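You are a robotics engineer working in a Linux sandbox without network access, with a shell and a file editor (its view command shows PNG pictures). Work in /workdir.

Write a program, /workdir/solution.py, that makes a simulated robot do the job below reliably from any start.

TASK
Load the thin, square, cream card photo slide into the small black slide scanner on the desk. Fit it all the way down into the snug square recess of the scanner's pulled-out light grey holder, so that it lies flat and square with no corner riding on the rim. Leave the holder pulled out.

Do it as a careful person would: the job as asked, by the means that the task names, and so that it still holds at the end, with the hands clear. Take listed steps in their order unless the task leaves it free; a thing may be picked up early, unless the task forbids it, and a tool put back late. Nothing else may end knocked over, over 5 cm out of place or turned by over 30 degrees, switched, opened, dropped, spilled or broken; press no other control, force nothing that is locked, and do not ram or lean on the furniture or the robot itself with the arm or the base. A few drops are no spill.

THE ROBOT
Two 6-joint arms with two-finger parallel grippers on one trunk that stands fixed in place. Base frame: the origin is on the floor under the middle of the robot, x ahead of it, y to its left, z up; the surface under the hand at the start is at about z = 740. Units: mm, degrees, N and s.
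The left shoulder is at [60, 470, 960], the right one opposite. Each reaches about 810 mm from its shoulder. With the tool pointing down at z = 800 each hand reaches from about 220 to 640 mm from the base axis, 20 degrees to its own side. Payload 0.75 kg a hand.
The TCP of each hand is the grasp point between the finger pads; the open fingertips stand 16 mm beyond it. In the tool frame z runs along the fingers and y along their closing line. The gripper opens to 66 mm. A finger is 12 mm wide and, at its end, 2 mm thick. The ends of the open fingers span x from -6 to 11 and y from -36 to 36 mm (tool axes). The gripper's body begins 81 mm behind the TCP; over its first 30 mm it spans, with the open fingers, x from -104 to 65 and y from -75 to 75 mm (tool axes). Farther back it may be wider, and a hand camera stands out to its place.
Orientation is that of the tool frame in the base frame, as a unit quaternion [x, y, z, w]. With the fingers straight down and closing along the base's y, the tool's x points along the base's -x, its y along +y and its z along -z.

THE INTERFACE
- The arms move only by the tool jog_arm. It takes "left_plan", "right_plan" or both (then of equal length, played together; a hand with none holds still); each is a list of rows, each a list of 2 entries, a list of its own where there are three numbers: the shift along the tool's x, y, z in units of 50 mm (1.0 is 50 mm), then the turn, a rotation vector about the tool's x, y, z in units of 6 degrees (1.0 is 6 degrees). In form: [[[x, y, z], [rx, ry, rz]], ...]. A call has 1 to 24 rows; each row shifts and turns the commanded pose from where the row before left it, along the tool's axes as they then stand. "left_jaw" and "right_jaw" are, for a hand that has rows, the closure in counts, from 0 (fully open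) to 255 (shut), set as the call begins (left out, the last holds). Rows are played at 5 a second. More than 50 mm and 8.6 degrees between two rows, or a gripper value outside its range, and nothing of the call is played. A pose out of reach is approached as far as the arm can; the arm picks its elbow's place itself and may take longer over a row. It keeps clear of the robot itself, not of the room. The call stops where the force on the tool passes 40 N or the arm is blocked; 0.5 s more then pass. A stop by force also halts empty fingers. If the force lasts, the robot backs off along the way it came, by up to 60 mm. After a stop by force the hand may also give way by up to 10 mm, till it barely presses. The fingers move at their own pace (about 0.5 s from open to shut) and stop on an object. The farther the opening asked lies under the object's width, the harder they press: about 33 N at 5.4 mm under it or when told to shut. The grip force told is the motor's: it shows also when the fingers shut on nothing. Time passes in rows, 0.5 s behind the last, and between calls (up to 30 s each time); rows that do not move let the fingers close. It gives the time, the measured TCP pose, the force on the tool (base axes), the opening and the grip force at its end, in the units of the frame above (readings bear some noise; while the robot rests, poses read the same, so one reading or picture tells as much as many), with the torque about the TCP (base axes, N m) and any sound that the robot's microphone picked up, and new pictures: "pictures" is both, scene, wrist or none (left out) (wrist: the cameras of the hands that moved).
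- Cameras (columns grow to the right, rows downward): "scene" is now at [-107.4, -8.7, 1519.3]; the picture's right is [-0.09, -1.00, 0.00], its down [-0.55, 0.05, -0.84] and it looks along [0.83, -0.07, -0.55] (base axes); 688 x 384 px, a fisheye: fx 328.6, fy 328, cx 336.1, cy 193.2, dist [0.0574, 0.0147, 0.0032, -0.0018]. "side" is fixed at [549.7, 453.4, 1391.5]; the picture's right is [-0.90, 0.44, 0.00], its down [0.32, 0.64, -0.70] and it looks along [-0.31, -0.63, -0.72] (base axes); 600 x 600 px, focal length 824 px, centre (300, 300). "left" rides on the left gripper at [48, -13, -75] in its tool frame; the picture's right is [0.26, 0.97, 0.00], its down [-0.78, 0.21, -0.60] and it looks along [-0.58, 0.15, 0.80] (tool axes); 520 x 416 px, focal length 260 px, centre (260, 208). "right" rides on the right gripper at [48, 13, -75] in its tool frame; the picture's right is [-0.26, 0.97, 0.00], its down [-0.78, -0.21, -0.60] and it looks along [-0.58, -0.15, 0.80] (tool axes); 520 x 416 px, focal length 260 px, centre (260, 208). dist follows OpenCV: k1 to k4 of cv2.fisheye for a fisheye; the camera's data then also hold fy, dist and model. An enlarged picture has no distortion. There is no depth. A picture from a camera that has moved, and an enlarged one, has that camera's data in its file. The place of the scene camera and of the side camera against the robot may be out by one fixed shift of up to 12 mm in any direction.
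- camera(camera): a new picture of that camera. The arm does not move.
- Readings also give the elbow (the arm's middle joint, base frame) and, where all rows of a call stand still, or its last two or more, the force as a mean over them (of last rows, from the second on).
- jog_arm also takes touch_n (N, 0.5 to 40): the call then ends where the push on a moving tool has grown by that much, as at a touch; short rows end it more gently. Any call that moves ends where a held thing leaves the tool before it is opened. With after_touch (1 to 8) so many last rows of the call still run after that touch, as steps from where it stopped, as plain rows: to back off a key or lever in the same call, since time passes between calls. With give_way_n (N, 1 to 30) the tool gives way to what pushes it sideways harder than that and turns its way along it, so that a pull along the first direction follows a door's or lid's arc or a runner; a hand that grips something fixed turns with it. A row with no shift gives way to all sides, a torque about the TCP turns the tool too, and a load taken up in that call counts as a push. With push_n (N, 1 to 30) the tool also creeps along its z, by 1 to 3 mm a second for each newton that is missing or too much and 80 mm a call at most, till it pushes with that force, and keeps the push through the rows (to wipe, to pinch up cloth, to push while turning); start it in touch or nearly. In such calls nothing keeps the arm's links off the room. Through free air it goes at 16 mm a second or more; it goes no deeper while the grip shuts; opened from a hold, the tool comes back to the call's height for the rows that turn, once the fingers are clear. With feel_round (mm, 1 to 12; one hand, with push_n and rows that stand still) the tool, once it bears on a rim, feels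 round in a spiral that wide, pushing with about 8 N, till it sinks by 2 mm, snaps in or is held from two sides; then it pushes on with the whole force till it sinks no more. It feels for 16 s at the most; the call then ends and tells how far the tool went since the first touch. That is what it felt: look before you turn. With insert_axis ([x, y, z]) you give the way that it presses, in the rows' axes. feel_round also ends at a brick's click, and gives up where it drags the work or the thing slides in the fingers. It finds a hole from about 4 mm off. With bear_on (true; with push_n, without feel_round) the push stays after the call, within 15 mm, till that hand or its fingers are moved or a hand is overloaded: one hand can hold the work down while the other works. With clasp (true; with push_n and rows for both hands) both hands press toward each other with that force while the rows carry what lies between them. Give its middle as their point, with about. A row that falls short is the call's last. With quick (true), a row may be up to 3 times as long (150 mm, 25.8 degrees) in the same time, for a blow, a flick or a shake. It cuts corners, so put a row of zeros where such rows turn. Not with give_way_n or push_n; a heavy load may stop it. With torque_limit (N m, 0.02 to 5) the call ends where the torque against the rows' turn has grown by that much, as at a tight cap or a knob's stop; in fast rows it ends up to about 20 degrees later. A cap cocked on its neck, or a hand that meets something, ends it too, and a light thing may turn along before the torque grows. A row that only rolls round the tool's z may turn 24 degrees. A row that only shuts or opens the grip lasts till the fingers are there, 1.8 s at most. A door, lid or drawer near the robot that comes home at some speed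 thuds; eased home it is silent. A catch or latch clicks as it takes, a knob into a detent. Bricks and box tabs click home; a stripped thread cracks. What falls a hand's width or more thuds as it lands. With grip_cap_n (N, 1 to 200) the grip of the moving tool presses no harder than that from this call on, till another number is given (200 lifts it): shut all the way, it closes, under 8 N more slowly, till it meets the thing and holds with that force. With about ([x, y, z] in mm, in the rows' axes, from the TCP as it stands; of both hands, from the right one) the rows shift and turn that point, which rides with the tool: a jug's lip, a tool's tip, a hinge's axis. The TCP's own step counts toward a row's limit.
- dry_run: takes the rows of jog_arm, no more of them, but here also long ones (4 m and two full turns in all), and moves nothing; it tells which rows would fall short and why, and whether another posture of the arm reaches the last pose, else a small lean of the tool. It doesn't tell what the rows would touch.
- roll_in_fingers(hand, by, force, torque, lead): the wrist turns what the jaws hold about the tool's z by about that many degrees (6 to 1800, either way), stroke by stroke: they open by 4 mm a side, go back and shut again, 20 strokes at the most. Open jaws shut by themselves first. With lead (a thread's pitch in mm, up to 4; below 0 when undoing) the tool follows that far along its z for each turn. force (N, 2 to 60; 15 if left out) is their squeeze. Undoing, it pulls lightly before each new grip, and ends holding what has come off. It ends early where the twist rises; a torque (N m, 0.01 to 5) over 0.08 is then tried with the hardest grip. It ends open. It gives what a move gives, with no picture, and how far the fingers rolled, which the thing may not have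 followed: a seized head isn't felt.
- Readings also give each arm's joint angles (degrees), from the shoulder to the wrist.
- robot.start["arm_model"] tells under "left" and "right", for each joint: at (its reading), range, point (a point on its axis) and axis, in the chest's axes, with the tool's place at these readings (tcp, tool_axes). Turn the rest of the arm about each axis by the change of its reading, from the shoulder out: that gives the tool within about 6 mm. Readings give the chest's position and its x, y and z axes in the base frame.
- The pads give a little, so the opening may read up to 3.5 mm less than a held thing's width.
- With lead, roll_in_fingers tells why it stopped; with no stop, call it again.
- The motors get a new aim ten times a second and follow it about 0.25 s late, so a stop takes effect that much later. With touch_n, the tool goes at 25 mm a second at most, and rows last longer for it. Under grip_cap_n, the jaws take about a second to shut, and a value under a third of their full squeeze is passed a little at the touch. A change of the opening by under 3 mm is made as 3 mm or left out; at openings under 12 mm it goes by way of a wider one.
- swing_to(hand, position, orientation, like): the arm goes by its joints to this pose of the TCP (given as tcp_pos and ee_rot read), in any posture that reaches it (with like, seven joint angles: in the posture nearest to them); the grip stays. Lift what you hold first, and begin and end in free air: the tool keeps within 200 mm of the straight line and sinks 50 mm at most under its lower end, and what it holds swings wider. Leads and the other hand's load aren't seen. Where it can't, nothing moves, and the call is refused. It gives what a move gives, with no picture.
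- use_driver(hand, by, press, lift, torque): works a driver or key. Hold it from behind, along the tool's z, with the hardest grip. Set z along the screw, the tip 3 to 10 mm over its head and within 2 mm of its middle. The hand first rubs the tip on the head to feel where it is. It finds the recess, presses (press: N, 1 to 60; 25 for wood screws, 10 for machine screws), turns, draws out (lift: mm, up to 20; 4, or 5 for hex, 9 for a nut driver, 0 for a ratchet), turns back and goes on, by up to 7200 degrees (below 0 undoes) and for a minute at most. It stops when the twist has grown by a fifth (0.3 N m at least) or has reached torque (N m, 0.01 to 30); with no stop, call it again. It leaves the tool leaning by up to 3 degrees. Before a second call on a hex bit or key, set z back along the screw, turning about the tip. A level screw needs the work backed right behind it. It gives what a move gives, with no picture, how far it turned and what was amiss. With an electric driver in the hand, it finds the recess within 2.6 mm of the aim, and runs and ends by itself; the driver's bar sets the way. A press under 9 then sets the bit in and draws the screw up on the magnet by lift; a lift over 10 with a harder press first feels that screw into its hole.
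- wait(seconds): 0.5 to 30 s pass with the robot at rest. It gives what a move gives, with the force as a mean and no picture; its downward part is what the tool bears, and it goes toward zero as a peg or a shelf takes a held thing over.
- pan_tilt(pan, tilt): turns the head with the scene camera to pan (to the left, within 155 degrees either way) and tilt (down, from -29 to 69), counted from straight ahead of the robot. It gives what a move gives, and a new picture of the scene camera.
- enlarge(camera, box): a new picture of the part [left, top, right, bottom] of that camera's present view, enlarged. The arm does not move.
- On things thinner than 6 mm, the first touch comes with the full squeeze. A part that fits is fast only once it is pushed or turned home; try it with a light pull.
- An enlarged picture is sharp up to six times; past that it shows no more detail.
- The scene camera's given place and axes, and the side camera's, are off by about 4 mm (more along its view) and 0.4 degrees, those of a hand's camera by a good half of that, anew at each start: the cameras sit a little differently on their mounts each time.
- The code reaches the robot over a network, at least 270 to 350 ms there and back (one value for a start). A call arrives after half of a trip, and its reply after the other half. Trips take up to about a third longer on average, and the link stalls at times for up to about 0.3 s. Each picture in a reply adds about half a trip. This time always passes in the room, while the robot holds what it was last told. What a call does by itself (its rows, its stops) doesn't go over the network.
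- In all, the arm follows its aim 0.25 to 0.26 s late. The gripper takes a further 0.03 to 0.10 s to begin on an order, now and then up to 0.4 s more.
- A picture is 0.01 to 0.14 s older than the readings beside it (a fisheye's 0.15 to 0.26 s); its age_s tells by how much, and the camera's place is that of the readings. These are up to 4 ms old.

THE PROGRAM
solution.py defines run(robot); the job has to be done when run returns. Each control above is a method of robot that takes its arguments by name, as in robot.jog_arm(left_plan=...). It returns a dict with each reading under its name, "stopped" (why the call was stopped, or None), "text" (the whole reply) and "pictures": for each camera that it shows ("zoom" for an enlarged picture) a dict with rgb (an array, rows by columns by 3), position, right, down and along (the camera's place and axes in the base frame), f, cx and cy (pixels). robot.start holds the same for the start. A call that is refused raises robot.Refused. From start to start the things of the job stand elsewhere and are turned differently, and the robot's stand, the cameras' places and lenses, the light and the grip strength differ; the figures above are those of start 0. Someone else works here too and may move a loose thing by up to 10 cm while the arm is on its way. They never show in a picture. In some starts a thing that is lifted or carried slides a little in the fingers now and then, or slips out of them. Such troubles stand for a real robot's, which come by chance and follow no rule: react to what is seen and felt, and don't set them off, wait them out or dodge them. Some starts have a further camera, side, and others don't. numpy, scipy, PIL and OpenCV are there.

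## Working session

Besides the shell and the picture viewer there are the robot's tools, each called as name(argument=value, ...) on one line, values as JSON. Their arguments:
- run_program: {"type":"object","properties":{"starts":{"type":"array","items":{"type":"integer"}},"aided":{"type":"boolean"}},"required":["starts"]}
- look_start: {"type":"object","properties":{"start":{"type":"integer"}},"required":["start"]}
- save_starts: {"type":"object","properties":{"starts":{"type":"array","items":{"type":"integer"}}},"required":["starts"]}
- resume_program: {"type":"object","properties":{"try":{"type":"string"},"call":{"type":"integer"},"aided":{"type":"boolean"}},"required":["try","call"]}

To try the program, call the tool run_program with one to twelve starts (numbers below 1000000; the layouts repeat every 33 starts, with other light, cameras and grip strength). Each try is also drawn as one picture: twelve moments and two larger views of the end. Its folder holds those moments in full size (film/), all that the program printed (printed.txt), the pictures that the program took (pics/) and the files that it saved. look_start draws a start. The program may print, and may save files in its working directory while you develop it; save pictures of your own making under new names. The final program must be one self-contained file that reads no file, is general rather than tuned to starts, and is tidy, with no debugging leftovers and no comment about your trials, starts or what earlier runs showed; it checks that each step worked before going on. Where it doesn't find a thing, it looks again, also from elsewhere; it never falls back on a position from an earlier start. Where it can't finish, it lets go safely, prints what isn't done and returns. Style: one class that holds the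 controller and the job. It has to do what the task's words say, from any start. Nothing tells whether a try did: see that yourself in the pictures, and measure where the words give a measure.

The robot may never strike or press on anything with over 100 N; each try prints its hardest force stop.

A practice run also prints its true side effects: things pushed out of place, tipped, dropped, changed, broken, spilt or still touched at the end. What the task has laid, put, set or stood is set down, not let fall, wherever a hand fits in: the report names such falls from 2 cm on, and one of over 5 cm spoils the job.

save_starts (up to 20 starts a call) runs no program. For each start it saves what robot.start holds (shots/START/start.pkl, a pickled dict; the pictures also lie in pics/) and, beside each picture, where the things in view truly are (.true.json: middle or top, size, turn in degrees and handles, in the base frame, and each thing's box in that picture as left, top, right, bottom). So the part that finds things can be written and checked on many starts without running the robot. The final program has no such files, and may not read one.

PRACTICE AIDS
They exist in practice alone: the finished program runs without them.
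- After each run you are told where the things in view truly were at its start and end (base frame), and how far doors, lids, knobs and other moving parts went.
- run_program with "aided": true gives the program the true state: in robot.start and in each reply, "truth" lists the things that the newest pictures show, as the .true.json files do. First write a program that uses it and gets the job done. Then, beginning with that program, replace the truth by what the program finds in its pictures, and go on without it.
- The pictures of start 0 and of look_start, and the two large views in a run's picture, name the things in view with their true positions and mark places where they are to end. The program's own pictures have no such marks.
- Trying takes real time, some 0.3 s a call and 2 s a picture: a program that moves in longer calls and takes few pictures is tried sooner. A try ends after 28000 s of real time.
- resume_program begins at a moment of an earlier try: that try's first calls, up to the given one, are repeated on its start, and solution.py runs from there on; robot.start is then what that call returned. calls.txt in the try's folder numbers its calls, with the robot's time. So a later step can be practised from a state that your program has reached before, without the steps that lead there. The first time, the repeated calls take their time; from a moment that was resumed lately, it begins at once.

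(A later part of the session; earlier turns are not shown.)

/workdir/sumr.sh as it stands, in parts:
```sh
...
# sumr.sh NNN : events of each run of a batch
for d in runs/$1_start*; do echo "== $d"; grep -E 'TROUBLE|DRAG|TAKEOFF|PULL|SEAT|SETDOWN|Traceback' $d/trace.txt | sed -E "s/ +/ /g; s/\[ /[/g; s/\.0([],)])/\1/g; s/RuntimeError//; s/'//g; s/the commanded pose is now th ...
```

```bash
cd /workdir && f() { sed -E 's/ +/ /g; s/\[ /[/g; s/\.0([],)])/\1/g; s/ d\[[^]]*\]//; s/ hand \[.*//' | cut -c1-160; }; awk '$1>=90 && $1<=165' runs/046_start78/trace.txt | grep -vE 'swing|move|spot holder|plan_|spot slide .* \[\]' | f | head -24
```

```text
 102.3 [27] spot slide left ['0.77 [336.4 48.5 746.6 -91.5]']
 106.7 [28] spot slide left ['0.60 [333.7 51. 752.6 -89.8]']
 106.7 [29] locate slide [332.8 51. 754.9 -90.4 -0.5 0.1] seen 0.84 sup 0.65 0.96
 106.7 DRAG left [-0. -11. 0. 90.4 0. 0. ] 10 [-60. 0. 0. 0. 0. 0.]
 111.8 [30] locate slide [333.1 51.6 755.5 -92. -0.3 0.1] seen 0.78 sup 0.77 0.79
 114.3 [31] locate slide [333.2 51.6 755.2 -91.5 -0.1 -0. ] seen 0.81 sup 0.67 0.87
 118.4 jaw 0 5.4 0.1 ([337, 52, 757], 90, 38, [740, 773])
 125.1 TROUBLE RuntimeError('the left hand met nothing where it should have') ['step', 'fetch', 'drag', 'drag', 'touch_down', 'touch_down'] ([334, 52, 741], 94,
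 132.1 jaw 66.0 65.9 0.1 ([334, 52, 741], 94, 0, [740, 743])
 135.8 [32] spot slide left ['0.90 [329.5 52.8 743. -86. ]']
 135.8 [33] locate slide [329.1 52.9 742.5 -85.9 0.8 -1.6] seen 1.00 sup 1.00 1.00
 135.8 DRAG left [0.3 -11. 0. 85.9 0. 0. ] 10 [-60. 0. 0. 0. 0. 0.]
 140.8 [34] locate slide [333.3 51. 743.7 -85.8 0.1 0.2] seen 1.00 sup 1.00 1.00
 143.1 [35] locate slide [332.4 50.6 743.5 -85.7 0. 0.2] seen 1.00 sup 1.00 1.00
 147.1 jaw 0 4.1 0.0 ([334, 52, 741], 94, 0, [740, 743])
 151.2 touch [2.3 -1.4 -0.1 -0.2 -0.3 -0.4] [-7.91, 13.34, 9.56]
 160.3 jaw 66.0 65.6 0.0 ([285, 47, 741], 94, 0, [740, 743])
 164.7 [36] spot slide left ['0.87 [283. 45.8 743. -86.2]']
 164.7 [37] locate slide [283. 45.8 742.6 -86.2 -0.1 -0.5] seen 1.00 sup 1.00 1.00
```

```bash
cd /workdir && cp core.py solution.py && cp core.py final_v2.py && python3 -c "import ast;ast.parse(open('solution.py').read())" && grep -cE 'truth|open\(|pickle' solution.py; awk 'length>120' solution.py | wc -l; diff final_v1.py solution.py | grep -E '^[<>]' | cut -c1-130
```

```text
0
0
< MOST_STEPS = 24
> MOST_STEPS = 36
>         self.calibrate(hand)
>         self.calibrate(hand)
<         for _, start in self.match(view, thing, guess[:3], slack, yaws, 1.5, count=2) + [(0, guess)]:
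>         for _, flat in self.match(view, thing, guess[:3], slack, yaws, 1.5, count=2) + [(0, guess)]:
>             start = self.as_pose(flat[:3], self.axes(guess) @ self.turn([0, 0, np.radians(flat[3] - guess[3])]))
<         """Finds where the hand's camera sits against the open fingertips, unless that is known."""
>         """Finds where the hand's camera sits against the open fingertips, unless that is known.
> 
>         The dark fingers do not show against everything, so this is tried wherever the hand stops.
>         """
<         result = self.fit(view, self.fingers_outline, guess, [3, 3, 3, 1e-3, 1e-3, 1e-3], (1.5, 1.0, 0.7))
<         if result.support > 0.75:
>         result = self.fit(view, self.fingers_outline, guess, [3, 3, 3, 1, 1, 1], (2.0, 1.5, 1.0, 0.7))
>         if result.support > 0.8:
<         self.calibrate(hand)
<         self.calibrate(hand)
<         if not self.arms[hand].calibrated:
<             raise RuntimeError(f"the {hand} fingertips could not be made out")
<         if self.pushed_in() > 4.5 and self.plan_shift(0.0, -self.pushed_in()):
>         if self.pushed_in() > 3.0 and self.plan_shift(0.0, -self.pushed_in()):
```

run_program(starts=[300,301,302,303,304,305,306,307,308,309,310])

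```text
start 300: the program ran to its end; ended at 115 s after 74 calls; force stops 0; side effects: none; picture: runs/047_start300/film.png
truly, at the start (base frame, mm): beach slide middle [323.0, -167.0, 741.0], turned -166.0 degrees; slide scanner holder well top [480.0, 100.0, 762.0], turned -90.0 degrees; slide scanner holder middle [462.0, 100.0, 764.0], slid to 85.0 (shut 0.0, open 85.0); slide scanner scan button middle [570.0, 70.0, 851.0], slid to -0.0 (shut 0.0, open 3.0); slide scanner power button middle [570.0, 130.0, 851.0], slid to -0.0 (shut 0.0, open 3.0); slide scanner middle [575.0, 100.0, 795.0], turned -90.0 degrees; wireless memory key middle [253.0, 300.0, 747.0], turned -90.0 degrees
truly, at the end (base frame, mm): beach slide middle [480.0, 99.0, 765.0], turned 180.0 degrees; slide scanner holder well top [480.0, 100.0, 762.0], turned -90.0 degrees; wireless memory key middle [253.0, 300.0, 747.0], turned -90.0 degrees; slide scanner power button middle [570.0, 130.0, 851.0], slid to -0.0 (shut 0.0, open 3.0); slide scanner holder middle [462.0, 100.0, 764.0], slid to 85.0 (shut 0.0, open 85.0); slide scanner scan button middle [570.0, 70.0, 851.0], slid to -0.0 (shut 0.0, open 3.0); slide scanner middle [575.0, 100.0, 795.0], turned -90.0 degrees
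truly, parts that move: slide scanner holder slides from 0 (shut) to 85 (open) mm: 85 at the start, 85 to 85 on the way, 85 at the end; slide scanner scan button slides from 0 (shut) to 3 (open) mm: -0 at the start, -0 to -0 on the way, -0 at the end; slide scanner power button slides from 0 (shut) to 3 (open) mm: -0 at the start, -0 to -0 on the way, -0 at the end
The slide lies flat and square in the recess.

start 301: the program ran to its end; ended at 103 s after 62 calls; force stops 0; side effects: none; picture: runs/047_start301/film.png
truly, at the start (base frame, mm): beach slide middle [340.0, -150.0, 741.0], turned -167.0 degrees; slide scanner holder well top [430.0, 50.0, 762.0], turned -90.0 degrees; slide scanner power button middle [520.0, 80.0, 851.0], slid to -0.0 (shut 0.0, open 3.0); slide scanner scan button middle [520.0, 20.0, 851.0], slid to -0.0 (shut 0.0, open 3.0); slide scanner holder middle [412.0, 50.0, 764.0], slid to 85.0 (shut 0.0, open 85.0); slide scanner middle [525.0, 50.0, 795.0], turned -90.0 degrees; wireless memory key middle [223.0, 250.0, 747.0], turned -90.0 degrees; slide scanner cord middle [661.0, 141.0, 784.0]
truly, at the end (base frame, mm): beach slide middle [430.0, 51.0, 765.0], turned -180.0 degrees; slide scanner holder well top [430.0, 50.0, 762.0], turned -90.0 degrees; wireless memory key middle [223.0, 250.0, 747.0], turned -90.0 degrees; slide scanner power button middle [520.0, 80.0, 851.0], slid to -0.0 (shut 0.0, open 3.0); slide scanner holder middle [412.0, 50.0, 764.0], slid to 85.0 (shut 0.0, open 85.0); slide scanner scan button middle [520.0, 20.0, 851.0], slid to -0.0 (shut 0.0, open 3.0); slide scanner middle [525.0, 50.0, 795.0], turned -90.0 degrees; slide scanner cord middle [661.0, 141.0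, 784.0]
truly, parts that move: slide scanner power button slides from 0 (shut) to 3 (open) mm: -0 at the start, -0 to -0 on the way, -0 at the end; slide scanner scan button slides from 0 (shut) to 3 (open) mm: -0 at the start, -0 to -0 on the way, -0 at the end; slide scanner holder slides from 0 (shut) to 85 (open) mm: 85 at the start, 85 to 85 on the way, 85 at the end
The slide lies flat and square in the recess.

start 302: the program ran to its end; ended at 140 s after 76 calls; force stops 0; side effects: none; picture: runs/047_start302/film.png
truly, at the start (base frame, mm): beach slide middle [413.0, -6.0, 741.0], turned -97.0 degrees; slide scanner holder well top [480.0, 50.0, 762.0], turned -90.0 degrees; slide scanner power button middle [570.0, 80.0, 851.0], slid to -0.0 (shut 0.0, open 3.0); slide scanner holder middle [462.0, 50.0, 764.0], slid to 85.0 (shut 0.0, open 85.0); slide scanner scan button middle [570.0, 20.0, 851.0], slid to -0.0 (shut 0.0, open 3.0); wireless memory key middle [500.0, 250.0, 747.0], turned -90.0 degrees; slide scanner middle [575.0, 50.0, 795.0], turned -90.0 degrees; slide scanner cord middle [711.0, 142.0, 784.0]; slide scanner plug middle [770.0, 200.0, 753.0], turned -90.0 degrees
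truly, at the end (base frame, mm): beach slide middle [479.0, 51.0, 765.0], turned -90.0 degrees; slide scanner holder well top [480.0, 50.0, 762.0], turned -90.0 degrees; wireless memory key middle [500.0, 250.0, 747.0], turned -90.0 degrees; slide scanner power button middle [570.0, 80.0, 851.0], slid to -0.0 (shut 0.0, open 3.0); slide scanner holder middle [462.0, 50.0, 764.0], slid to 85.0 (shut 0.0, open 85.0); slide scanner scan button middle [570.0, 20.0, 851.0], slid to -0.0 (shut 0.0, open 3.0); slide scanner middle [575.0, 50.0, 795.0], turned -90.0 degrees
truly, parts that move: slide scanner power button slides from 0 (shut) to 3 (open) mm: -0 at the start, -0 to -0 on the way, -0 at the end; slide scanner holder slides from 0 (shut) to 85 (open) mm: 85 at the start, 85 to 85 on the way, 85 at the end; slide scanner scan button slides from 0 (shut) to 3 (open) mm: -0 at the start, -0 to -0 on the way, -0 at the end
The slide lies flat and square in the recess.

start 303: the program ran to its end; ended at 122 s after 71 calls; force stops 0; side effects: none; picture: runs/047_start303/film.png
truly, at the start (base frame, mm): beach slide middle [392.0, -122.0, 741.0], turned -40.0 degrees; slide scanner holder well top [480.0, 50.0, 762.0], turned -90.0 degrees; slide scanner holder middle [462.0, 50.0, 764.0], slid to 85.0 (shut 0.0, open 85.0); wireless memory key middle [430.0, 159.0, 747.0], turned -90.0 degrees; slide scanner power button middle [570.0, 80.0, 851.0], slid to -0.0 (shut 0.0, open 3.0); slide scanner scan button middle [570.0, 20.0, 851.0], slid to -0.0 (shut 0.0, open 3.0); slide scanner middle [575.0, 50.0, 795.0], turned -90.0 degrees
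truly, at the end (base frame, mm): beach slide middle [479.0, 51.0, 765.0], turned 0.0 degrees; slide scanner holder well top [480.0, 50.0, 762.0], turned -90.0 degrees; wireless memory key middle [430.0, 159.0, 747.0], turned -90.0 degrees; slide scanner power button middle [570.0, 80.0, 851.0], slid to -0.0 (shut 0.0, open 3.0); slide scanner holder middle [462.0, 50.0, 764.0], slid to 85.0 (shut 0.0, open 85.0); slide scanner scan button middle [570.0, 20.0, 851.0], slid to -0.0 (shut 0.0, open 3.0); slide scanner middle [575.0, 50.0, 795.0], turned -90.0 degrees
truly, parts that move: slide scanner holder slides from 0 (shut) to 85 (open) mm: 85 at the start, 85 to 85 on the way, 85 at the end; slide scanner power button slides from 0 (shut) to 3 (open) mm: -0 at the start, -0 to -0 on the way, -0 at the end; slide scanner scan button slides from 0 (shut) to 3 (open) mm: -0 at the start, -0 to -0 on the way, -0 at the end
Trouble: the slide is no longer where it was
The slide lies flat and square in the recess.

start 304: the program ran to its end; ended at 133 s after 78 calls; force stops 0; side effects: none; picture: runs/047_start304/film.png
truly, at the start (base frame, mm): beach slide middle [460.0, -125.0, 741.0], turned 37.0 degrees; slide scanner holder well top [430.0, 100.0, 762.0], turned -90.0 degrees; slide scanner power button middle [520.0, 130.0, 851.0], slid to -0.0 (shut 0.0, open 3.0); slide scanner scan button middle [520.0, 70.0, 851.0], slid to -0.0 (shut 0.0, open 3.0); slide scanner holder middle [412.0, 100.0, 764.0], slid to 85.0 (shut 0.0, open 85.0); slide scanner middle [525.0, 100.0, 795.0], turned -90.0 degrees; wireless memory key middle [470.0, 300.0, 747.0], turned -90.0 degrees; slide scanner cord middle [661.0, 191.0, 784.0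]; slide scanner plug middle [720.0, 250.0, 753.0], turned -90.0 degrees
truly, at the end (base frame, mm): beach slide middle [429.0, 101.0, 765.0], turned 0.0 degrees; slide scanner holder well top [430.0, 100.0, 762.0], turned -90.0 degrees; wireless memory key middle [470.0, 300.0, 747.0], turned -90.0 degrees; slide scanner power button middle [520.0, 130.0, 851.0], slid to -0.0 (shut 0.0, open 3.0); slide scanner holder middle [412.0, 100.0, 764.0], slid to 85.0 (shut 0.0, open 85.0); slide scanner scan button middle [520.0, 70.0, 851.0], slid to -0.0 (shut 0.0, open 3.0); slide scanner middle [525.0, 100.0, 795.0], turned -90.0 degrees; slide scanner cord middle [661.0, 192.0, 784.0]
truly, parts that move: slide scanner power button slides from 0 (shut) to 3 (open) mm: -0 at the start, -0 to -0 on the way, -0 at the end; slide scanner scan button slides from 0 (shut) to 3 (open) mm: -0 at the start, -0 to -0 on the way, -0 at the end; slide scanner holder slides from 0 (shut) to 85 (open) mm: 85 at the start, 85 to 85 on the way, 85 at the end
Trouble: stopped in row 4 (right hand): the held thing left the tool; the commanded pose is now the measured one
Trouble: stopped in row 15 (right hand): the held thing left the tool; the commanded pose is now the measured one
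The slide lies flat and square in the recess.

start 305: the program ran to its end; ended at 179 s after 109 calls; force stops 0; side effects: none; picture: runs/047_start305/film.png
truly, at the start (base frame, mm): beach slide middle [286.0, -56.0, 741.0], turned -45.0 degrees; slide scanner holder well top [430.0, 100.0, 762.0], turned -90.0 degrees; slide scanner power button middle [520.0, 130.0, 851.0], slid to -0.0 (shut 0.0, open 3.0); slide scanner holder middle [412.0, 100.0, 764.0], slid to 85.0 (shut 0.0, open 85.0); wireless memory key middle [318.0, 300.0, 747.0], turned -90.0 degrees; slide scanner middle [525.0, 100.0, 795.0], turned -90.0 degrees; slide scanner cord middle [661.0, 192.0, 784.0]
truly, at the end (base frame, mm): beach slide middle [430.0, 102.0, 765.0], turned 0.0 degrees; slide scanner holder well top [430.0, 101.0, 762.0], turned -91.0 degrees; wireless memory key middle [318.0, 300.0, 747.0], turned -90.0 degrees; slide scanner power button middle [520.0, 130.0, 851.0], slid to -0.0 (shut 0.0, open 3.0); slide scanner holder middle [412.0, 102.0, 764.0], slid to 84.9 (shut 0.0, open 85.0); slide scanner scan button middle [519.0, 70.0, 851.0], slid to -0.0 (shut 0.0, open 3.0); slide scanner middle [525.0, 100.0, 795.0], turned -91.0 degrees; slide scanner cord middle [660.0, 191.0, 784.0]
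truly, parts that move: slide scanner power button slides from 0 (shut) to 3 (open) mm: -0 at the start, -0 to -0 on the way, -0 at the end; slide scanner holder slides from 0 (shut) to 85 (open) mm: 85 at the start, 84.9 to 85 on the way, 84.9 at the end; slide scanner scan button slides from 0 (shut) to 3 (open) mm: -0 at the start, -0 to -0 on the way, -0 at the end
Trouble: the slide is no longer where it was
Trouble: stopped in row 7 (left hand): the held thing left the tool; the commanded pose is now the measured one
The slide lies flat and square in the recess.

start 306: the program ran to its end; ended at 210 s after 121 calls; force stops 0; side effects: none; picture: runs/047_start306/film.png
truly, at the start (base frame, mm): beach slide middle [238.0, -220.0, 741.0], turned 105.0 degrees; slide scanner holder well top [430.0, 50.0, 762.0], turned -90.0 degrees; slide scanner power button middle [520.0, 80.0, 851.0], slid to -0.0 (shut 0.0, open 3.0); slide scanner scan button middle [520.0, 20.0, 851.0], slid to -0.0 (shut 0.0, open 3.0); slide scanner holder middle [412.0, 50.0, 764.0], slid to 85.0 (shut 0.0, open 85.0); slide scanner middle [525.0, 50.0, 795.0], turned -90.0 degrees; wireless memory key middle [310.0, 250.0, 747.0], turned -90.0 degrees; slide scanner cord middle [661.0, 142.0, 784.0]
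truly, at the end (base frame, mm): beach slide middle [431.0, 49.0, 765.0], turned 90.0 degrees; slide scanner holder well top [431.0, 50.0, 762.0], turned -90.0 degrees; wireless memory key middle [310.0, 250.0, 747.0], turned -90.0 degrees; slide scanner power button middle [520.0, 80.0, 851.0], slid to -0.0 (shut 0.0, open 3.0); slide scanner holder middle [413.0, 50.0, 764.0], slid to 84.1 (shut 0.0, open 85.0); slide scanner scan button middle [520.0, 20.0, 851.0], slid to -0.0 (shut 0.0, open 3.0); slide scanner middle [525.0, 50.0, 795.0], turned -90.0 degrees; slide scanner cord middle [661.0, 142.0, 784.0]
truly, parts that move: slide scanner power button slides from 0 (shut) to 3 (open) mm: -0 at the start, -0 to -0 on the way, -0 at the end; slide scanner scan button slides from 0 (shut) to 3 (open) mm: -0 at the start, -0 to -0 on the way, -0 at the end; slide scanner holder slides from 0 (shut) to 85 (open) mm: 85 at the start, 84.1 to 85 on the way, 84.1 at the end
Trouble: stopped in row 4 (right hand): the held thing left the tool; the commanded pose is now the measured one
Trouble: stopped in row 13 (left hand): the held thing left the tool; the commanded pose is now the measured one
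The slide lies flat and square in the recess.

start 307: the program ran to its end; ended at 101 s after 62 calls; force stops 0; side effects: none; picture: runs/047_start307/film.png
truly, at the start (base frame, mm): beach slide middle [327.0, -97.0, 741.0], turned 145.0 degrees; slide scanner holder well top [430.0, 100.0, 762.0], turned -90.0 degrees; slide scanner power button middle [520.0, 130.0, 851.0], slid to -0.0 (shut 0.0, open 3.0); slide scanner holder middle [412.0, 100.0, 764.0], slid to 85.0 (shut 0.0, open 85.0); slide scanner scan button middle [520.0, 70.0, 851.0], slid to -0.0 (shut 0.0, open 3.0); slide scanner middle [525.0, 100.0, 795.0], turned -90.0 degrees; wireless memory key middle [270.0, 300.0, 747.0], turned -90.0 degrees; slide scanner cord middle [661.0, 192.0, 784.0]
truly, at the end (base frame, mm): beach slide middle [432.0, 100.0, 765.0], turned -180.0 degrees; slide scanner holder well top [430.0, 100.0, 762.0], turned -90.0 degrees; wireless memory key middle [270.0, 300.0, 747.0], turned -90.0 degrees; slide scanner power button middle [520.0, 130.0, 851.0], slid to -0.0 (shut 0.0, open 3.0); slide scanner holder middle [412.0, 100.0, 764.0], slid to 85.0 (shut 0.0, open 85.0); slide scanner scan button middle [520.0, 70.0, 851.0], slid to -0.0 (shut 0.0, open 3.0); slide scanner middle [525.0, 100.0, 795.0], turned -90.0 degrees; slide scanner cord middle [661.0, 192.0, 784.0]
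truly, parts that move: slide scanner power button slides from 0 (shut) to 3 (open) mm: -0 at the start, -0 to -0 on the way, -0 at the end; slide scanner holder slides from 0 (shut) to 85 (open) mm: 85 at the start, 85 to 85 on the way, 85 at the end; slide scanner scan button slides from 0 (shut) to 3 (open) mm: -0 at the start, -0 to -0 on the way, -0 at the end
The slide lies flat and square in the recess.

start 308: the program ran to its end; ended at 61 s after 39 calls; force stops 0; side effects: none; picture: runs/047_start308/film.png
truly, at the start (base frame, mm): beach slide middle [280.0, 22.0, 741.0], turned -106.0 degrees; slide scanner holder well top [430.0, 100.0, 762.0], turned -90.0 degrees; slide scanner power button middle [520.0, 130.0, 851.0], slid to -0.0 (shut 0.0, open 3.0); slide scanner scan button middle [520.0, 70.0, 851.0], slid to -0.0 (shut 0.0, open 3.0); slide scanner holder middle [412.0, 100.0, 764.0], slid to 85.0 (shut 0.0, open 85.0); slide scanner middle [525.0, 100.0, 795.0], turned -90.0 degrees; wireless memory key middle [347.0, 300.0, 747.0], turned -90.0 degrees; slide scanner cord middle [661.0, 191.0, 784.0]; slide scanner plug middle [720.0, 250.0, 753.0], turned -90.0 degrees
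truly, at the end (base frame, mm): beach slide middle [431.0, 100.0, 765.0], turned -89.0 degrees; slide scanner holder well top [431.0, 100.0, 762.0], turned -90.0 degrees; wireless memory key middle [347.0, 300.0, 747.0], turned -90.0 degrees; slide scanner power button middle [520.0, 130.0, 851.0], slid to -0.0 (shut 0.0, open 3.0); slide scanner holder middle [412.0, 100.0, 764.0], slid to 84.4 (shut 0.0, open 85.0); slide scanner scan button middle [520.0, 70.0, 851.0], slid to -0.0 (shut 0.0, open 3.0); slide scanner middle [525.0, 100.0, 795.0], turned -90.0 degrees; slide scanner cord middle [661.0, 192.0, 784.0]
truly, parts that move: slide scanner power button slides from 0 (shut) to 3 (open) mm: -0 at the start, -0 to -0 on the way, -0 at the end; slide scanner scan button slides from 0 (shut) to 3 (open) mm: -0 at the start, -0 to -0 on the way, -0 at the end; slide scanner holder slides from 0 (shut) to 85 (open) mm: 85 at the start, 84.4 to 85 on the way, 84.4 at the end
The slide lies flat and square in the recess.

start 309: the program ran to its end; ended at 63 s after 39 calls; force stops 0; side effects: none; picture: runs/047_start309/film.png
truly, at the start (base frame, mm): beach slide middle [264.0, -21.0, 741.0], turned 119.0 degrees; slide scanner holder well top [430.0, 50.0, 762.0], turned -90.0 degrees; slide scanner scan button middle [520.0, 20.0, 851.0], slid to -0.0 (shut 0.0, open 3.0); slide scanner holder middle [412.0, 50.0, 764.0], slid to 85.0 (shut 0.0, open 85.0); slide scanner middle [525.0, 50.0, 795.0], turned -90.0 degrees; wireless memory key middle [250.0, 250.0, 747.0], turned -90.0 degrees; slide scanner cord middle [661.0, 142.0, 784.0]; slide scanner plug middle [720.0, 200.0, 753.0], turned -90.0 degrees
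truly, at the end (base frame, mm): beach slide middle [431.0, 52.0, 765.0], turned 90.0 degrees; slide scanner holder well top [430.0, 52.0, 762.0], turned -91.0 degrees; wireless memory key middle [250.0, 250.0, 747.0], turned -90.0 degrees; slide scanner power button middle [520.0, 81.0, 851.0], slid to -0.0 (shut 0.0, open 3.0); slide scanner holder middle [412.0, 52.0, 764.0], slid to 85.0 (shut 0.0, open 85.0); slide scanner scan button middle [519.0, 21.0, 851.0], slid to -0.0 (shut 0.0, open 3.0); slide scanner middle [525.0, 50.0, 795.0], turned -91.0 degrees; slide scanner cord middle [660.0, 141.0, 784.0]
truly, parts that move: slide scanner scan button slides from 0 (shut) to 3 (open) mm: -0 at the start, -0 to -0 on the way, -0 at the end; slide scanner holder slides from 0 (shut) to 85 (open) mm: 85 at the start, 84.8 to 85 on the way, 85 at the end; slide scanner power button slides from 0 (shut) to 3 (open) mm: -0 at the start, -0 to -0 on the way, -0 at the end
The slide lies flat and square in the recess.

start 310: the program ran to its end; ended at 103 s after 62 calls; force stops 0; side effects: none; picture: runs/047_start310/film.png
truly, at the start (base frame, mm): beach slide middle [473.0, -81.0, 741.0], turned -167.0 degrees; slide scanner holder well top [480.0, 100.0, 762.0], turned -90.0 degrees; slide scanner power button middle [570.0, 130.0, 851.0], slid to -0.0 (shut 0.0, open 3.0); slide scanner holder middle [462.0, 100.0, 764.0], slid to 85.0 (shut 0.0, open 85.0); slide scanner scan button middle [570.0, 70.0, 851.0], slid to -0.0 (shut 0.0, open 3.0); slide scanner middle [575.0, 100.0, 795.0], turned -90.0 degrees; wireless memory key middle [596.0, 300.0, 747.0], turned -90.0 degrees; slide scanner cord middle [711.0,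 191.0, 784.0]
truly, at the end (base frame, mm): beach slide middle [480.0, 100.0, 765.0], turned -180.0 degrees; slide scanner holder well top [480.0, 100.0, 762.0], turned -90.0 degrees; wireless memory key middle [596.0, 300.0, 747.0], turned -90.0 degrees; slide scanner power button middle [570.0, 130.0, 851.0], slid to -0.0 (shut 0.0, open 3.0); slide scanner holder middle [462.0, 100.0, 764.0], slid to 85.0 (shut 0.0, open 85.0); slide scanner scan button middle [570.0, 70.0, 851.0], slid to -0.0 (shut 0.0, open 3.0); slide scanner middle [575.0, 100.0, 795.0], turned -90.0 degrees
truly, parts that move: slide scanner power button slides from 0 (shut) to 3 (open) mm: -0 at the start, -0 to -0 on the way, -0 at the end; slide scanner holder slides from 0 (shut) to 85 (open) mm: 85 at the start, 85 to 85 on the way, 85 at the end; slide scanner scan button slides from 0 (shut) to 3 (open) mm: -0 at the start, -0 to -0 on the way, -0 at the end
The slide lies flat and square in the recess.
```

```bash
cd /workdir && cmp solution.py final_v2.py && wc -l solution.py && ls runs | tail -3
```

```text
1222 solution.py
047_start308
047_start309
047_start310
```

run_program(starts=[311,312,313,314,315,316,317,318,319,320,321])

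```text
start 311: the program ran to its end; ended at 146 s after 84 calls; force stops 0; side effects: none; picture: runs/048_start311/film.png
truly, at the start (base frame, mm): beach slide middle [402.0, -23.0, 741.0], turned 131.0 degrees; slide scanner holder well top [430.0, 50.0, 762.0], turned -90.0 degrees; slide scanner power button middle [520.0, 80.0, 851.0], slid to -0.0 (shut 0.0, open 3.0); slide scanner scan button middle [520.0, 20.0, 851.0], slid to -0.0 (shut 0.0, open 3.0); slide scanner holder middle [412.0, 50.0, 764.0], slid to 85.0 (shut 0.0, open 85.0); slide scanner middle [525.0, 50.0, 795.0], turned -90.0 degrees; wireless memory key middle [446.0, 250.0, 747.0], turned -90.0 degrees; slide scanner cord middle [661.0, 141.0, 784.0]
truly, at the end (base frame, mm): beach slide middle [430.0, 49.0, 765.0], turned 180.0 degrees; slide scanner holder well top [430.0, 50.0, 762.0], turned -90.0 degrees; wireless memory key middle [446.0, 250.0, 747.0], turned -90.0 degrees; slide scanner power button middle [520.0, 80.0, 851.0], slid to -0.0 (shut 0.0, open 3.0); slide scanner holder middle [412.0, 50.0, 764.0], slid to 85.0 (shut 0.0, open 85.0); slide scanner middle [525.0, 50.0, 795.0], turned -90.0 degrees; slide scanner scan button middle [520.0, 20.0, 851.0], slid to -0.0 (shut 0.0, open 3.0); slide scanner cord middle [661.0, 141.0, 784.0]
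truly, parts that move: slide scanner power button slides from 0 (shut) to 3 (open) mm: -0 at the start, -0 to -0 on the way, -0 at the end; slide scanner scan button slides from 0 (shut) to 3 (open) mm: -0 at the start, -0 to -0 on the way, -0 at the end; slide scanner holder slides from 0 (shut) to 85 (open) mm: 85 at the start, 85 to 85 on the way, 85 at the end
The slide lies flat and square in the recess.

start 312: the program ran to its end; ended at 125 s after 75 calls; force stops 0; side effects: none; picture: runs/048_start312/film.png
truly, at the start (base frame, mm): beach slide middle [358.0, -208.0, 741.0], turned 57.0 degrees; slide scanner holder well top [430.0, 50.0, 762.0], turned -90.0 degrees; slide scanner power button middle [520.0, 80.0, 851.0], slid to -0.0 (shut 0.0, open 3.0); slide scanner scan button middle [520.0, 20.0, 851.0], slid to -0.0 (shut 0.0, open 3.0); slide scanner holder middle [412.0, 50.0, 764.0], slid to 85.0 (shut 0.0, open 85.0); wireless memory key middle [380.0, 128.0, 747.0], turned -90.0 degrees; slide scanner middle [525.0, 50.0, 795.0], turned -90.0 degrees; slide scanner cord middle [661.0, 141.0, 784.0]
truly, at the end (base frame, mm): beach slide middle [429.0, 50.0, 765.0], turned 90.0 degrees; slide scanner holder well top [430.0, 50.0, 762.0], turned -90.0 degrees; wireless memory key middle [380.0, 128.0, 747.0], turned -90.0 degrees; slide scanner power button middle [520.0, 80.0, 851.0], slid to -0.0 (shut 0.0, open 3.0); slide scanner holder middle [412.0, 50.0, 764.0], slid to 85.0 (shut 0.0, open 85.0); slide scanner scan button middle [520.0, 20.0, 851.0], slid to -0.0 (shut 0.0, open 3.0); slide scanner middle [525.0, 50.0, 795.0], turned -90.0 degrees; slide scanner cord middle [661.0, 141.0,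 784.0]
truly, parts that move: slide scanner power button slides from 0 (shut) to 3 (open) mm: -0 at the start, -0 to -0 on the way, -0 at the end; slide scanner scan button slides from 0 (shut) to 3 (open) mm: -0 at the start, -0 to -0 on the way, -0 at the end; slide scanner holder slides from 0 (shut) to 85 (open) mm: 85 at the start, 85 to 85 on the way, 85 at the end
Trouble: the slide is no longer where it was
The slide lies flat and square in the recess.

start 313: the program ran to its end; ended at 264 s after 158 calls; force stops 0; side effects: none; picture: runs/048_start313/film.png
truly, at the start (base frame, mm): beach slide middle [355.0, -39.0, 741.0], turned -55.0 degrees; slide scanner holder well top [430.0, 50.0, 762.0], turned -90.0 degrees; slide scanner power button middle [520.0, 80.0, 851.0], slid to -0.0 (shut 0.0, open 3.0); slide scanner scan button middle [520.0, 20.0, 851.0], slid to -0.0 (shut 0.0, open 3.0); slide scanner holder middle [412.0, 50.0, 764.0], slid to 85.0 (shut 0.0, open 85.0); slide scanner middle [525.0, 50.0, 795.0], turned -90.0 degrees; wireless memory key middle [380.0, 327.0, 747.0], turned -90.0 degrees; slide scanner cord middle [661.0, 142.0, 784.0]
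truly, at the end (base frame, mm): beach slide middle [430.0, 51.0, 765.0], turned 0.0 degrees; slide scanner holder well top [430.0, 50.0, 762.0], turned -90.0 degrees; wireless memory key middle [380.0, 327.0, 747.0], turned -90.0 degrees; slide scanner power button middle [520.0, 80.0, 851.0], slid to -0.0 (shut 0.0, open 3.0); slide scanner holder middle [412.0, 50.0, 764.0], slid to 85.0 (shut 0.0, open 85.0); slide scanner middle [525.0, 50.0, 795.0], turned -90.0 degrees; slide scanner scan button middle [520.0, 20.0, 851.0], slid to -0.0 (shut 0.0, open 3.0); slide scanner cord middle [661.0, 142.0, 784.0]
truly, parts that move: slide scanner power button slides from 0 (shut) to 3 (open) mm: -0 at the start, -0 to -0 on the way, -0 at the end; slide scanner scan button slides from 0 (shut) to 3 (open) mm: -0 at the start, -0 to -0 on the way, -0 at the end; slide scanner holder slides from 0 (shut) to 85 (open) mm: 85 at the start, 85 to 85 on the way, 85 at the end
Trouble: stopped in row 4 (left hand): the held thing left the tool; the commanded pose is now the measured one
Trouble: the slide is no longer where it was
Trouble: stopped in row 9 (left hand): the held thing left the tool; the commanded pose is now the measured one
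Trouble: stopped in row 13 (left hand): the held thing left the tool; the commanded pose is now the measured one
The slide lies flat and square in the recess.

start 314: the program ran to its end; ended at 183 s after 106 calls; force stops 0; side effects: none; picture: runs/048_start314/film.png
truly, at the start (base frame, mm): beach slide middle [256.0, 57.0, 741.0], turned 118.0 degrees; slide scanner holder well top [269.0, 340.0, 762.0], turned -45.0 degrees; slide scanner power button middle [311.0, 424.0, 851.0], slid to -0.0 (shut 0.0, open 3.0); slide scanner scan button middle [353.0, 382.0, 851.0], slid to -0.0 (shut 0.0, open 3.0); slide scanner middle [336.0, 407.0, 795.0], turned -45.0 degrees; slide scanner cord middle [367.0, 567.0, 784.0]; slide scanner holder middle [256.0, 327.0, 764.0], slid to 85.0 (shut 0.0, open 85.0); slide scanner plug middle [367.0, 651.0, 753.0], turned -45.0 degrees
truly, at the end (base frame, mm): beach slide middle [270.0, 339.0, 765.0], turned 136.0 degrees; slide scanner holder well top [270.0, 339.0, 762.0], turned -44.0 degrees; slide scanner scan button middle [354.0, 382.0, 851.0], slid to -0.0 (shut 0.0, open 3.0); slide scanner power button middle [311.0, 424.0, 851.0], slid to -0.0 (shut 0.0, open 3.0); slide scanner middle [336.0, 406.0, 795.0], turned -44.0 degrees; slide scanner holder middle [257.0, 326.0, 764.0], slid to 84.8 (shut 0.0, open 85.0); slide scanner cord middle [367.0, 568.0, 784.0]; slide scanner plug middle [367.0, 651.0, 753.0], turned -45.0 degrees
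truly, parts that move: slide scanner power button slides from 0 (shut) to 3 (open) mm: -0 at the start, -0 to -0 on the way, -0 at the end; slide scanner scan button slides from 0 (shut) to 3 (open) mm: -0 at the start, -0 to -0 on the way, -0 at the end; slide scanner holder slides from 0 (shut) to 85 (open) mm: 85 at the start, 84.8 to 85 on the way, 84.8 at the end
Trouble: stopped in row 14 (left hand): the held thing left the tool; the commanded pose is now the measured one
The slide lies flat and square in the recess.

start 315: the program ran to its end; ended at 117 s after 74 calls; force stops 0; side effects: none; picture: runs/048_start315/film.png
truly, at the start (base frame, mm): beach slide middle [287.0, -208.0, 741.0], turned 96.0 degrees; slide scanner holder well top [430.0, 50.0, 762.0], turned -90.0 degrees; slide scanner power button middle [520.0, 80.0, 851.0], slid to -0.0 (shut 0.0, open 3.0); slide scanner scan button middle [520.0, 20.0, 851.0], slid to -0.0 (shut 0.0, open 3.0); slide scanner holder middle [412.0, 50.0, 764.0], slid to 85.0 (shut 0.0, open 85.0); wireless memory key middle [380.0, 100.0, 747.0], turned -90.0 degrees; slide scanner middle [525.0, 50.0, 795.0], turned -90.0 degrees; slide scanner cord middle [661.0, 141.0, 784.0]
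truly, at the end (base frame, mm): beach slide middle [432.0, 49.0, 765.0], turned 90.0 degrees; slide scanner holder well top [431.0, 50.0, 762.0], turned -90.0 degrees; slide scanner power button middle [520.0, 80.0, 851.0], slid to -0.0 (shut 0.0, open 3.0); wireless memory key middle [380.0, 100.0, 747.0], turned -90.0 degrees; slide scanner holder middle [413.0, 50.0, 764.0], slid to 84.4 (shut 0.0, open 85.0); slide scanner scan button middle [520.0, 20.0, 851.0], slid to -0.0 (shut 0.0, open 3.0); slide scanner middle [525.0, 50.0, 795.0], turned -90.0 degrees; slide scanner cord middle [661.0, 141.0, 784.0]
truly, parts that move: slide scanner power button slides from 0 (shut) to 3 (open) mm: -0 at the start, -0 to -0 on the way, -0 at the end; slide scanner scan button slides from 0 (shut) to 3 (open) mm: -0 at the start, -0 to -0 on the way, -0 at the end; slide scanner holder slides from 0 (shut) to 85 (open) mm: 85 at the start, 84.3 to 85 on the way, 84.4 at the end
The slide lies flat and square in the recess.

start 316: the program ran to its end; ended at 125 s after 75 calls; force stops 0; side effects: none; picture: runs/048_start316/film.png
truly, at the start (base frame, mm): beach slide middle [455.0, -200.0, 741.0], turned -49.0 degrees; slide scanner holder well top [430.0, 50.0, 762.0], turned -90.0 degrees; slide scanner power button middle [520.0, 80.0, 851.0], slid to -0.0 (shut 0.0, open 3.0); slide scanner scan button middle [520.0, 20.0, 851.0], slid to -0.0 (shut 0.0, open 3.0); slide scanner holder middle [412.0, 50.0, 764.0], slid to 85.0 (shut 0.0, open 85.0); slide scanner middle [525.0, 50.0, 795.0], turned -90.0 degrees; wireless memory key middle [474.0, 250.0, 747.0], turned -90.0 degrees; slide scanner cord middle [661.0, 141.0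, 784.0]; slide scanner plug middle [720.0, 200.0, 753.0], turned -90.0 degrees
truly, at the end (base frame, mm): beach slide middle [429.0, 49.0, 765.0], turned 0.0 degrees; slide scanner holder well top [430.0, 50.0, 762.0], turned -90.0 degrees; wireless memory key middle [474.0, 250.0, 747.0], turned -90.0 degrees; slide scanner power button middle [520.0, 80.0, 851.0], slid to -0.0 (shut 0.0, open 3.0); slide scanner holder middle [412.0, 50.0, 764.0], slid to 85.0 (shut 0.0, open 85.0); slide scanner scan button middle [520.0, 20.0, 851.0], slid to -0.0 (shut 0.0, open 3.0); slide scanner middle [525.0, 50.0, 795.0], turned -90.0 degrees; slide scanner cord middle [661.0, 141.0, 784.0]
truly, parts that move: slide scanner power button slides from 0 (shut) to 3 (open) mm: -0 at the start, -0 to -0 on the way, -0 at the end; slide scanner scan button slides from 0 (shut) to 3 (open) mm: -0 at the start, -0 to -0 on the way, -0 at the end; slide scanner holder slides from 0 (shut) to 85 (open) mm: 85 at the start, 85 to 85 on the way, 85 at the end
Trouble: the slide is no longer where it was
The slide lies flat and square in the recess.

start 317: the program ran to its end; ended at 105 s after 66 calls; force stops 0; side effects: none; picture: runs/048_start317/film.png
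truly, at the start (base frame, mm): beach slide middle [291.0, -119.0, 741.0], turned 92.0 degrees; slide scanner holder well top [430.0, 100.0, 762.0], turned -90.0 degrees; slide scanner power button middle [520.0, 130.0, 851.0], slid to -0.0 (shut 0.0, open 3.0); slide scanner scan button middle [520.0, 70.0, 851.0], slid to -0.0 (shut 0.0, open 3.0); slide scanner holder middle [412.0, 100.0, 764.0], slid to 85.0 (shut 0.0, open 85.0); slide scanner middle [525.0, 100.0, 795.0], turned -90.0 degrees; wireless memory key middle [380.0, 333.0, 747.0], turned -90.0 degrees; slide scanner cord middle [661.0, 191.0, 784.0]
truly, at the end (base frame, mm): beach slide middle [431.0, 101.0, 765.0], turned 90.0 degrees; slide scanner holder well top [430.0, 101.0, 762.0], turned -90.0 degrees; wireless memory key middle [380.0, 333.0, 747.0], turned -90.0 degrees; slide scanner power button middle [520.0, 130.0, 851.0], slid to -0.0 (shut 0.0, open 3.0); slide scanner holder middle [412.0, 101.0, 764.0], slid to 85.0 (shut 0.0, open 85.0); slide scanner scan button middle [520.0, 70.0, 851.0], slid to -0.0 (shut 0.0, open 3.0); slide scanner middle [525.0, 100.0, 795.0], turned -90.0 degrees; slide scanner cord middle [661.0, 191.0, 784.0]
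truly, parts that move: slide scanner power button slides from 0 (shut) to 3 (open) mm: -0 at the start, -0 to -0 on the way, -0 at the end; slide scanner scan button slides from 0 (shut) to 3 (open) mm: -0 at the start, -0 to -0 on the way, -0 at the end; slide scanner holder slides from 0 (shut) to 85 (open) mm: 85 at the start, 85 to 85 on the way, 85 at the end
The slide lies flat and square in the recess.

start 318: the program ran to its end; ended at 149 s after 82 calls; force stops 0; side effects: none; picture: runs/048_start318/film.png
truly, at the start (base frame, mm): beach slide middle [443.0, -92.0, 741.0], turned 158.0 degrees; slide scanner holder well top [430.0, 50.0, 762.0], turned -90.0 degrees; slide scanner power button middle [520.0, 80.0, 851.0], slid to -0.0 (shut 0.0, open 3.0); slide scanner holder middle [412.0, 50.0, 764.0], slid to 85.0 (shut 0.0, open 85.0); slide scanner scan button middle [520.0, 20.0, 851.0], slid to -0.0 (shut 0.0, open 3.0); slide scanner middle [525.0, 50.0, 795.0], turned -90.0 degrees; wireless memory key middle [579.0, 250.0, 747.0], turned -90.0 degrees; slide scanner cord middle [661.0, 142.0, 784.0]
truly, at the end (base frame, mm): beach slide middle [431.0, 49.0, 765.0], turned -89.0 degrees; slide scanner holder well top [431.0, 49.0, 762.0], turned -89.0 degrees; wireless memory key middle [579.0, 250.0, 747.0], turned -90.0 degrees; slide scanner power button middle [520.0, 80.0, 851.0], slid to -0.0 (shut 0.0, open 3.0); slide scanner holder middle [413.0, 48.0, 764.0], slid to 84.0 (shut 0.0, open 85.0); slide scanner middle [525.0, 50.0, 795.0], turned -89.0 degrees; slide scanner scan button middle [520.0, 20.0, 851.0], slid to -0.0 (shut 0.0, open 3.0); slide scanner cord middle [661.0, 142.0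, 784.0]
truly, parts that move: slide scanner power button slides from 0 (shut) to 3 (open) mm: -0 at the start, -0 to -0 on the way, -0 at the end; slide scanner holder slides from 0 (shut) to 85 (open) mm: 85 at the start, 83.9 to 85 on the way, 84 at the end; slide scanner scan button slides from 0 (shut) to 3 (open) mm: -0 at the start, -0 to -0 on the way, -0 at the end
Trouble: stopped in row 10 (right hand): the held thing left the tool; the commanded pose is now the measured one
Trouble: stopped in row 6 (left hand): the held thing left the tool; the commanded pose is now the measured one
The slide lies flat and square in the recess.

start 319: the program ran to its end; ended at 157 s after 93 calls; force stops 0; side effects: none; picture: runs/048_start319/film.png
truly, at the start (base frame, mm): beach slide middle [435.0, -272.0, 741.0], turned -32.0 degrees; slide scanner holder well top [430.0, 50.0, 762.0], turned -90.0 degrees; slide scanner power button middle [520.0, 80.0, 851.0], slid to -0.0 (shut 0.0, open 3.0); slide scanner scan button middle [520.0, 20.0, 851.0], slid to -0.0 (shut 0.0, open 3.0); slide scanner holder middle [412.0, 50.0, 764.0], slid to 85.0 (shut 0.0, open 85.0); slide scanner middle [525.0, 50.0, 795.0], turned -90.0 degrees; wireless memory key middle [380.0, 210.0, 747.0], turned -90.0 degrees; slide scanner cord middle [661.0, 141.0, 784.0]
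truly, at the end (base frame, mm): beach slide middle [426.0, 47.0, 765.0], turned -1.0 degrees; slide scanner holder well top [430.0, 50.0, 762.0], turned -90.0 degrees; wireless memory key middle [380.0, 210.0, 747.0], turned -90.0 degrees; slide scanner power button middle [520.0, 80.0, 851.0], slid to -0.0 (shut 0.0, open 3.0); slide scanner holder middle [412.0, 50.0, 764.0], slid to 85.0 (shut 0.0, open 85.0); slide scanner middle [525.0, 50.0, 795.0], turned -90.0 degrees; slide scanner scan button middle [520.0, 20.0, 851.0], slid to -0.0 (shut 0.0, open 3.0); slide scanner cord middle [661.0, 141.0, 784.0]
truly, parts that move: slide scanner power button slides from 0 (shut) to 3 (open) mm: -0 at the start, -0 to -0 on the way, -0 at the end; slide scanner scan button slides from 0 (shut) to 3 (open) mm: -0 at the start, -0 to -0 on the way, -0 at the end; slide scanner holder slides from 0 (shut) to 85 (open) mm: 85 at the start, 85 to 85 on the way, 85 at the end
Trouble: the slide is no longer where it was
Trouble: stopped in row 5 (left hand): the held thing left the tool; the commanded pose is now the measured one
The slide lies flat and square in the recess.

start 320: the program ran to its end; ended at 114 s after 70 calls; force stops 0; side effects: none; picture: runs/048_start320/film.png
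truly, at the start (base frame, mm): beach slide middle [509.0, -175.0, 741.0], turned 152.0 degrees; slide scanner holder well top [430.0, 50.0, 762.0], turned -90.0 degrees; slide scanner power button middle [520.0, 80.0, 851.0], slid to -0.0 (shut 0.0, open 3.0); slide scanner scan button middle [520.0, 20.0, 851.0], slid to -0.0 (shut 0.0, open 3.0); slide scanner holder middle [412.0, 50.0, 764.0], slid to 85.0 (shut 0.0, open 85.0); slide scanner middle [525.0, 50.0, 795.0], turned -90.0 degrees; wireless memory key middle [528.0, 250.0, 747.0], turned -90.0 degrees; slide scanner cord middle [661.0, 141.0, 784.0]
truly, at the end (base frame, mm): beach slide middle [430.0, 52.0, 765.0], turned 180.0 degrees; slide scanner holder well top [430.0, 50.0, 762.0], turned -90.0 degrees; wireless memory key middle [528.0, 250.0, 747.0], turned -90.0 degrees; slide scanner power button middle [520.0, 80.0, 851.0], slid to -0.0 (shut 0.0, open 3.0); slide scanner holder middle [412.0, 50.0, 764.0], slid to 84.6 (shut 0.0, open 85.0); slide scanner scan button middle [520.0, 20.0, 851.0], slid to -0.0 (shut 0.0, open 3.0); slide scanner middle [525.0, 50.0, 795.0], turned -90.0 degrees; slide scanner cord middle [661.0, 141.0, 784.0]
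truly, parts that move: slide scanner power button slides from 0 (shut) to 3 (open) mm: -0 at the start, -0 to -0 on the way, -0 at the end; slide scanner scan button slides from 0 (shut) to 3 (open) mm: -0 at the start, -0 to -0 on the way, -0 at the end; slide scanner holder slides from 0 (shut) to 85 (open) mm: 85 at the start, 84.6 to 85 on the way, 84.6 at the end
The slide lies flat and square in the recess.

start 321: the program ran to its end; ended at 177 s after 100 calls; force stops 0; side effects: none; picture: runs/048_start321/film.png
truly, at the start (base frame, mm): beach slide middle [430.0, -36.0, 741.0], turned 157.0 degrees; slide scanner holder well top [480.0, 50.0, 762.0], turned -90.0 degrees; wireless memory key middle [342.0, 250.0, 747.0], turned -90.0 degrees; slide scanner power button middle [570.0, 80.0, 851.0], slid to -0.0 (shut 0.0, open 3.0); slide scanner scan button middle [570.0, 20.0, 851.0], slid to -0.0 (shut 0.0, open 3.0); slide scanner holder middle [462.0, 50.0, 764.0], slid to 85.0 (shut 0.0, open 85.0); slide scanner middle [575.0, 50.0, 795.0], turned -90.0 degrees; slide scanner cord middle [711.0, 141.0, 784.0]
truly, at the end (base frame, mm): beach slide middle [480.0, 49.0, 765.0], turned 90.0 degrees; slide scanner holder well top [480.0, 50.0, 762.0], turned -90.0 degrees; wireless memory key middle [342.0, 250.0, 747.0], turned -90.0 degrees; slide scanner power button middle [570.0, 80.0, 851.0], slid to -0.0 (shut 0.0, open 3.0); slide scanner holder middle [462.0, 50.0, 764.0], slid to 85.0 (shut 0.0, open 85.0); slide scanner scan button middle [570.0, 20.0, 851.0], slid to -0.0 (shut 0.0, open 3.0); slide scanner middle [575.0, 50.0, 795.0], turned -90.0 degrees
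truly, parts that move: slide scanner power button slides from 0 (shut) to 3 (open) mm: -0 at the start, -0 to -0 on the way, -0 at the end; slide scanner scan button slides from 0 (shut) to 3 (open) mm: -0 at the start, -0 to -0 on the way, -0 at the end; slide scanner holder slides from 0 (shut) to 85 (open) mm: 85 at the start, 85 to 85 on the way, 85 at the end
Trouble: stopped in row 17 (right hand): the held thing left the tool; the commanded pose is now the measured one
Trouble: stopped in row 7 (left hand): the held thing left the tool; the commanded pose is now the measured one
The slide lies flat and square in the recess.
```

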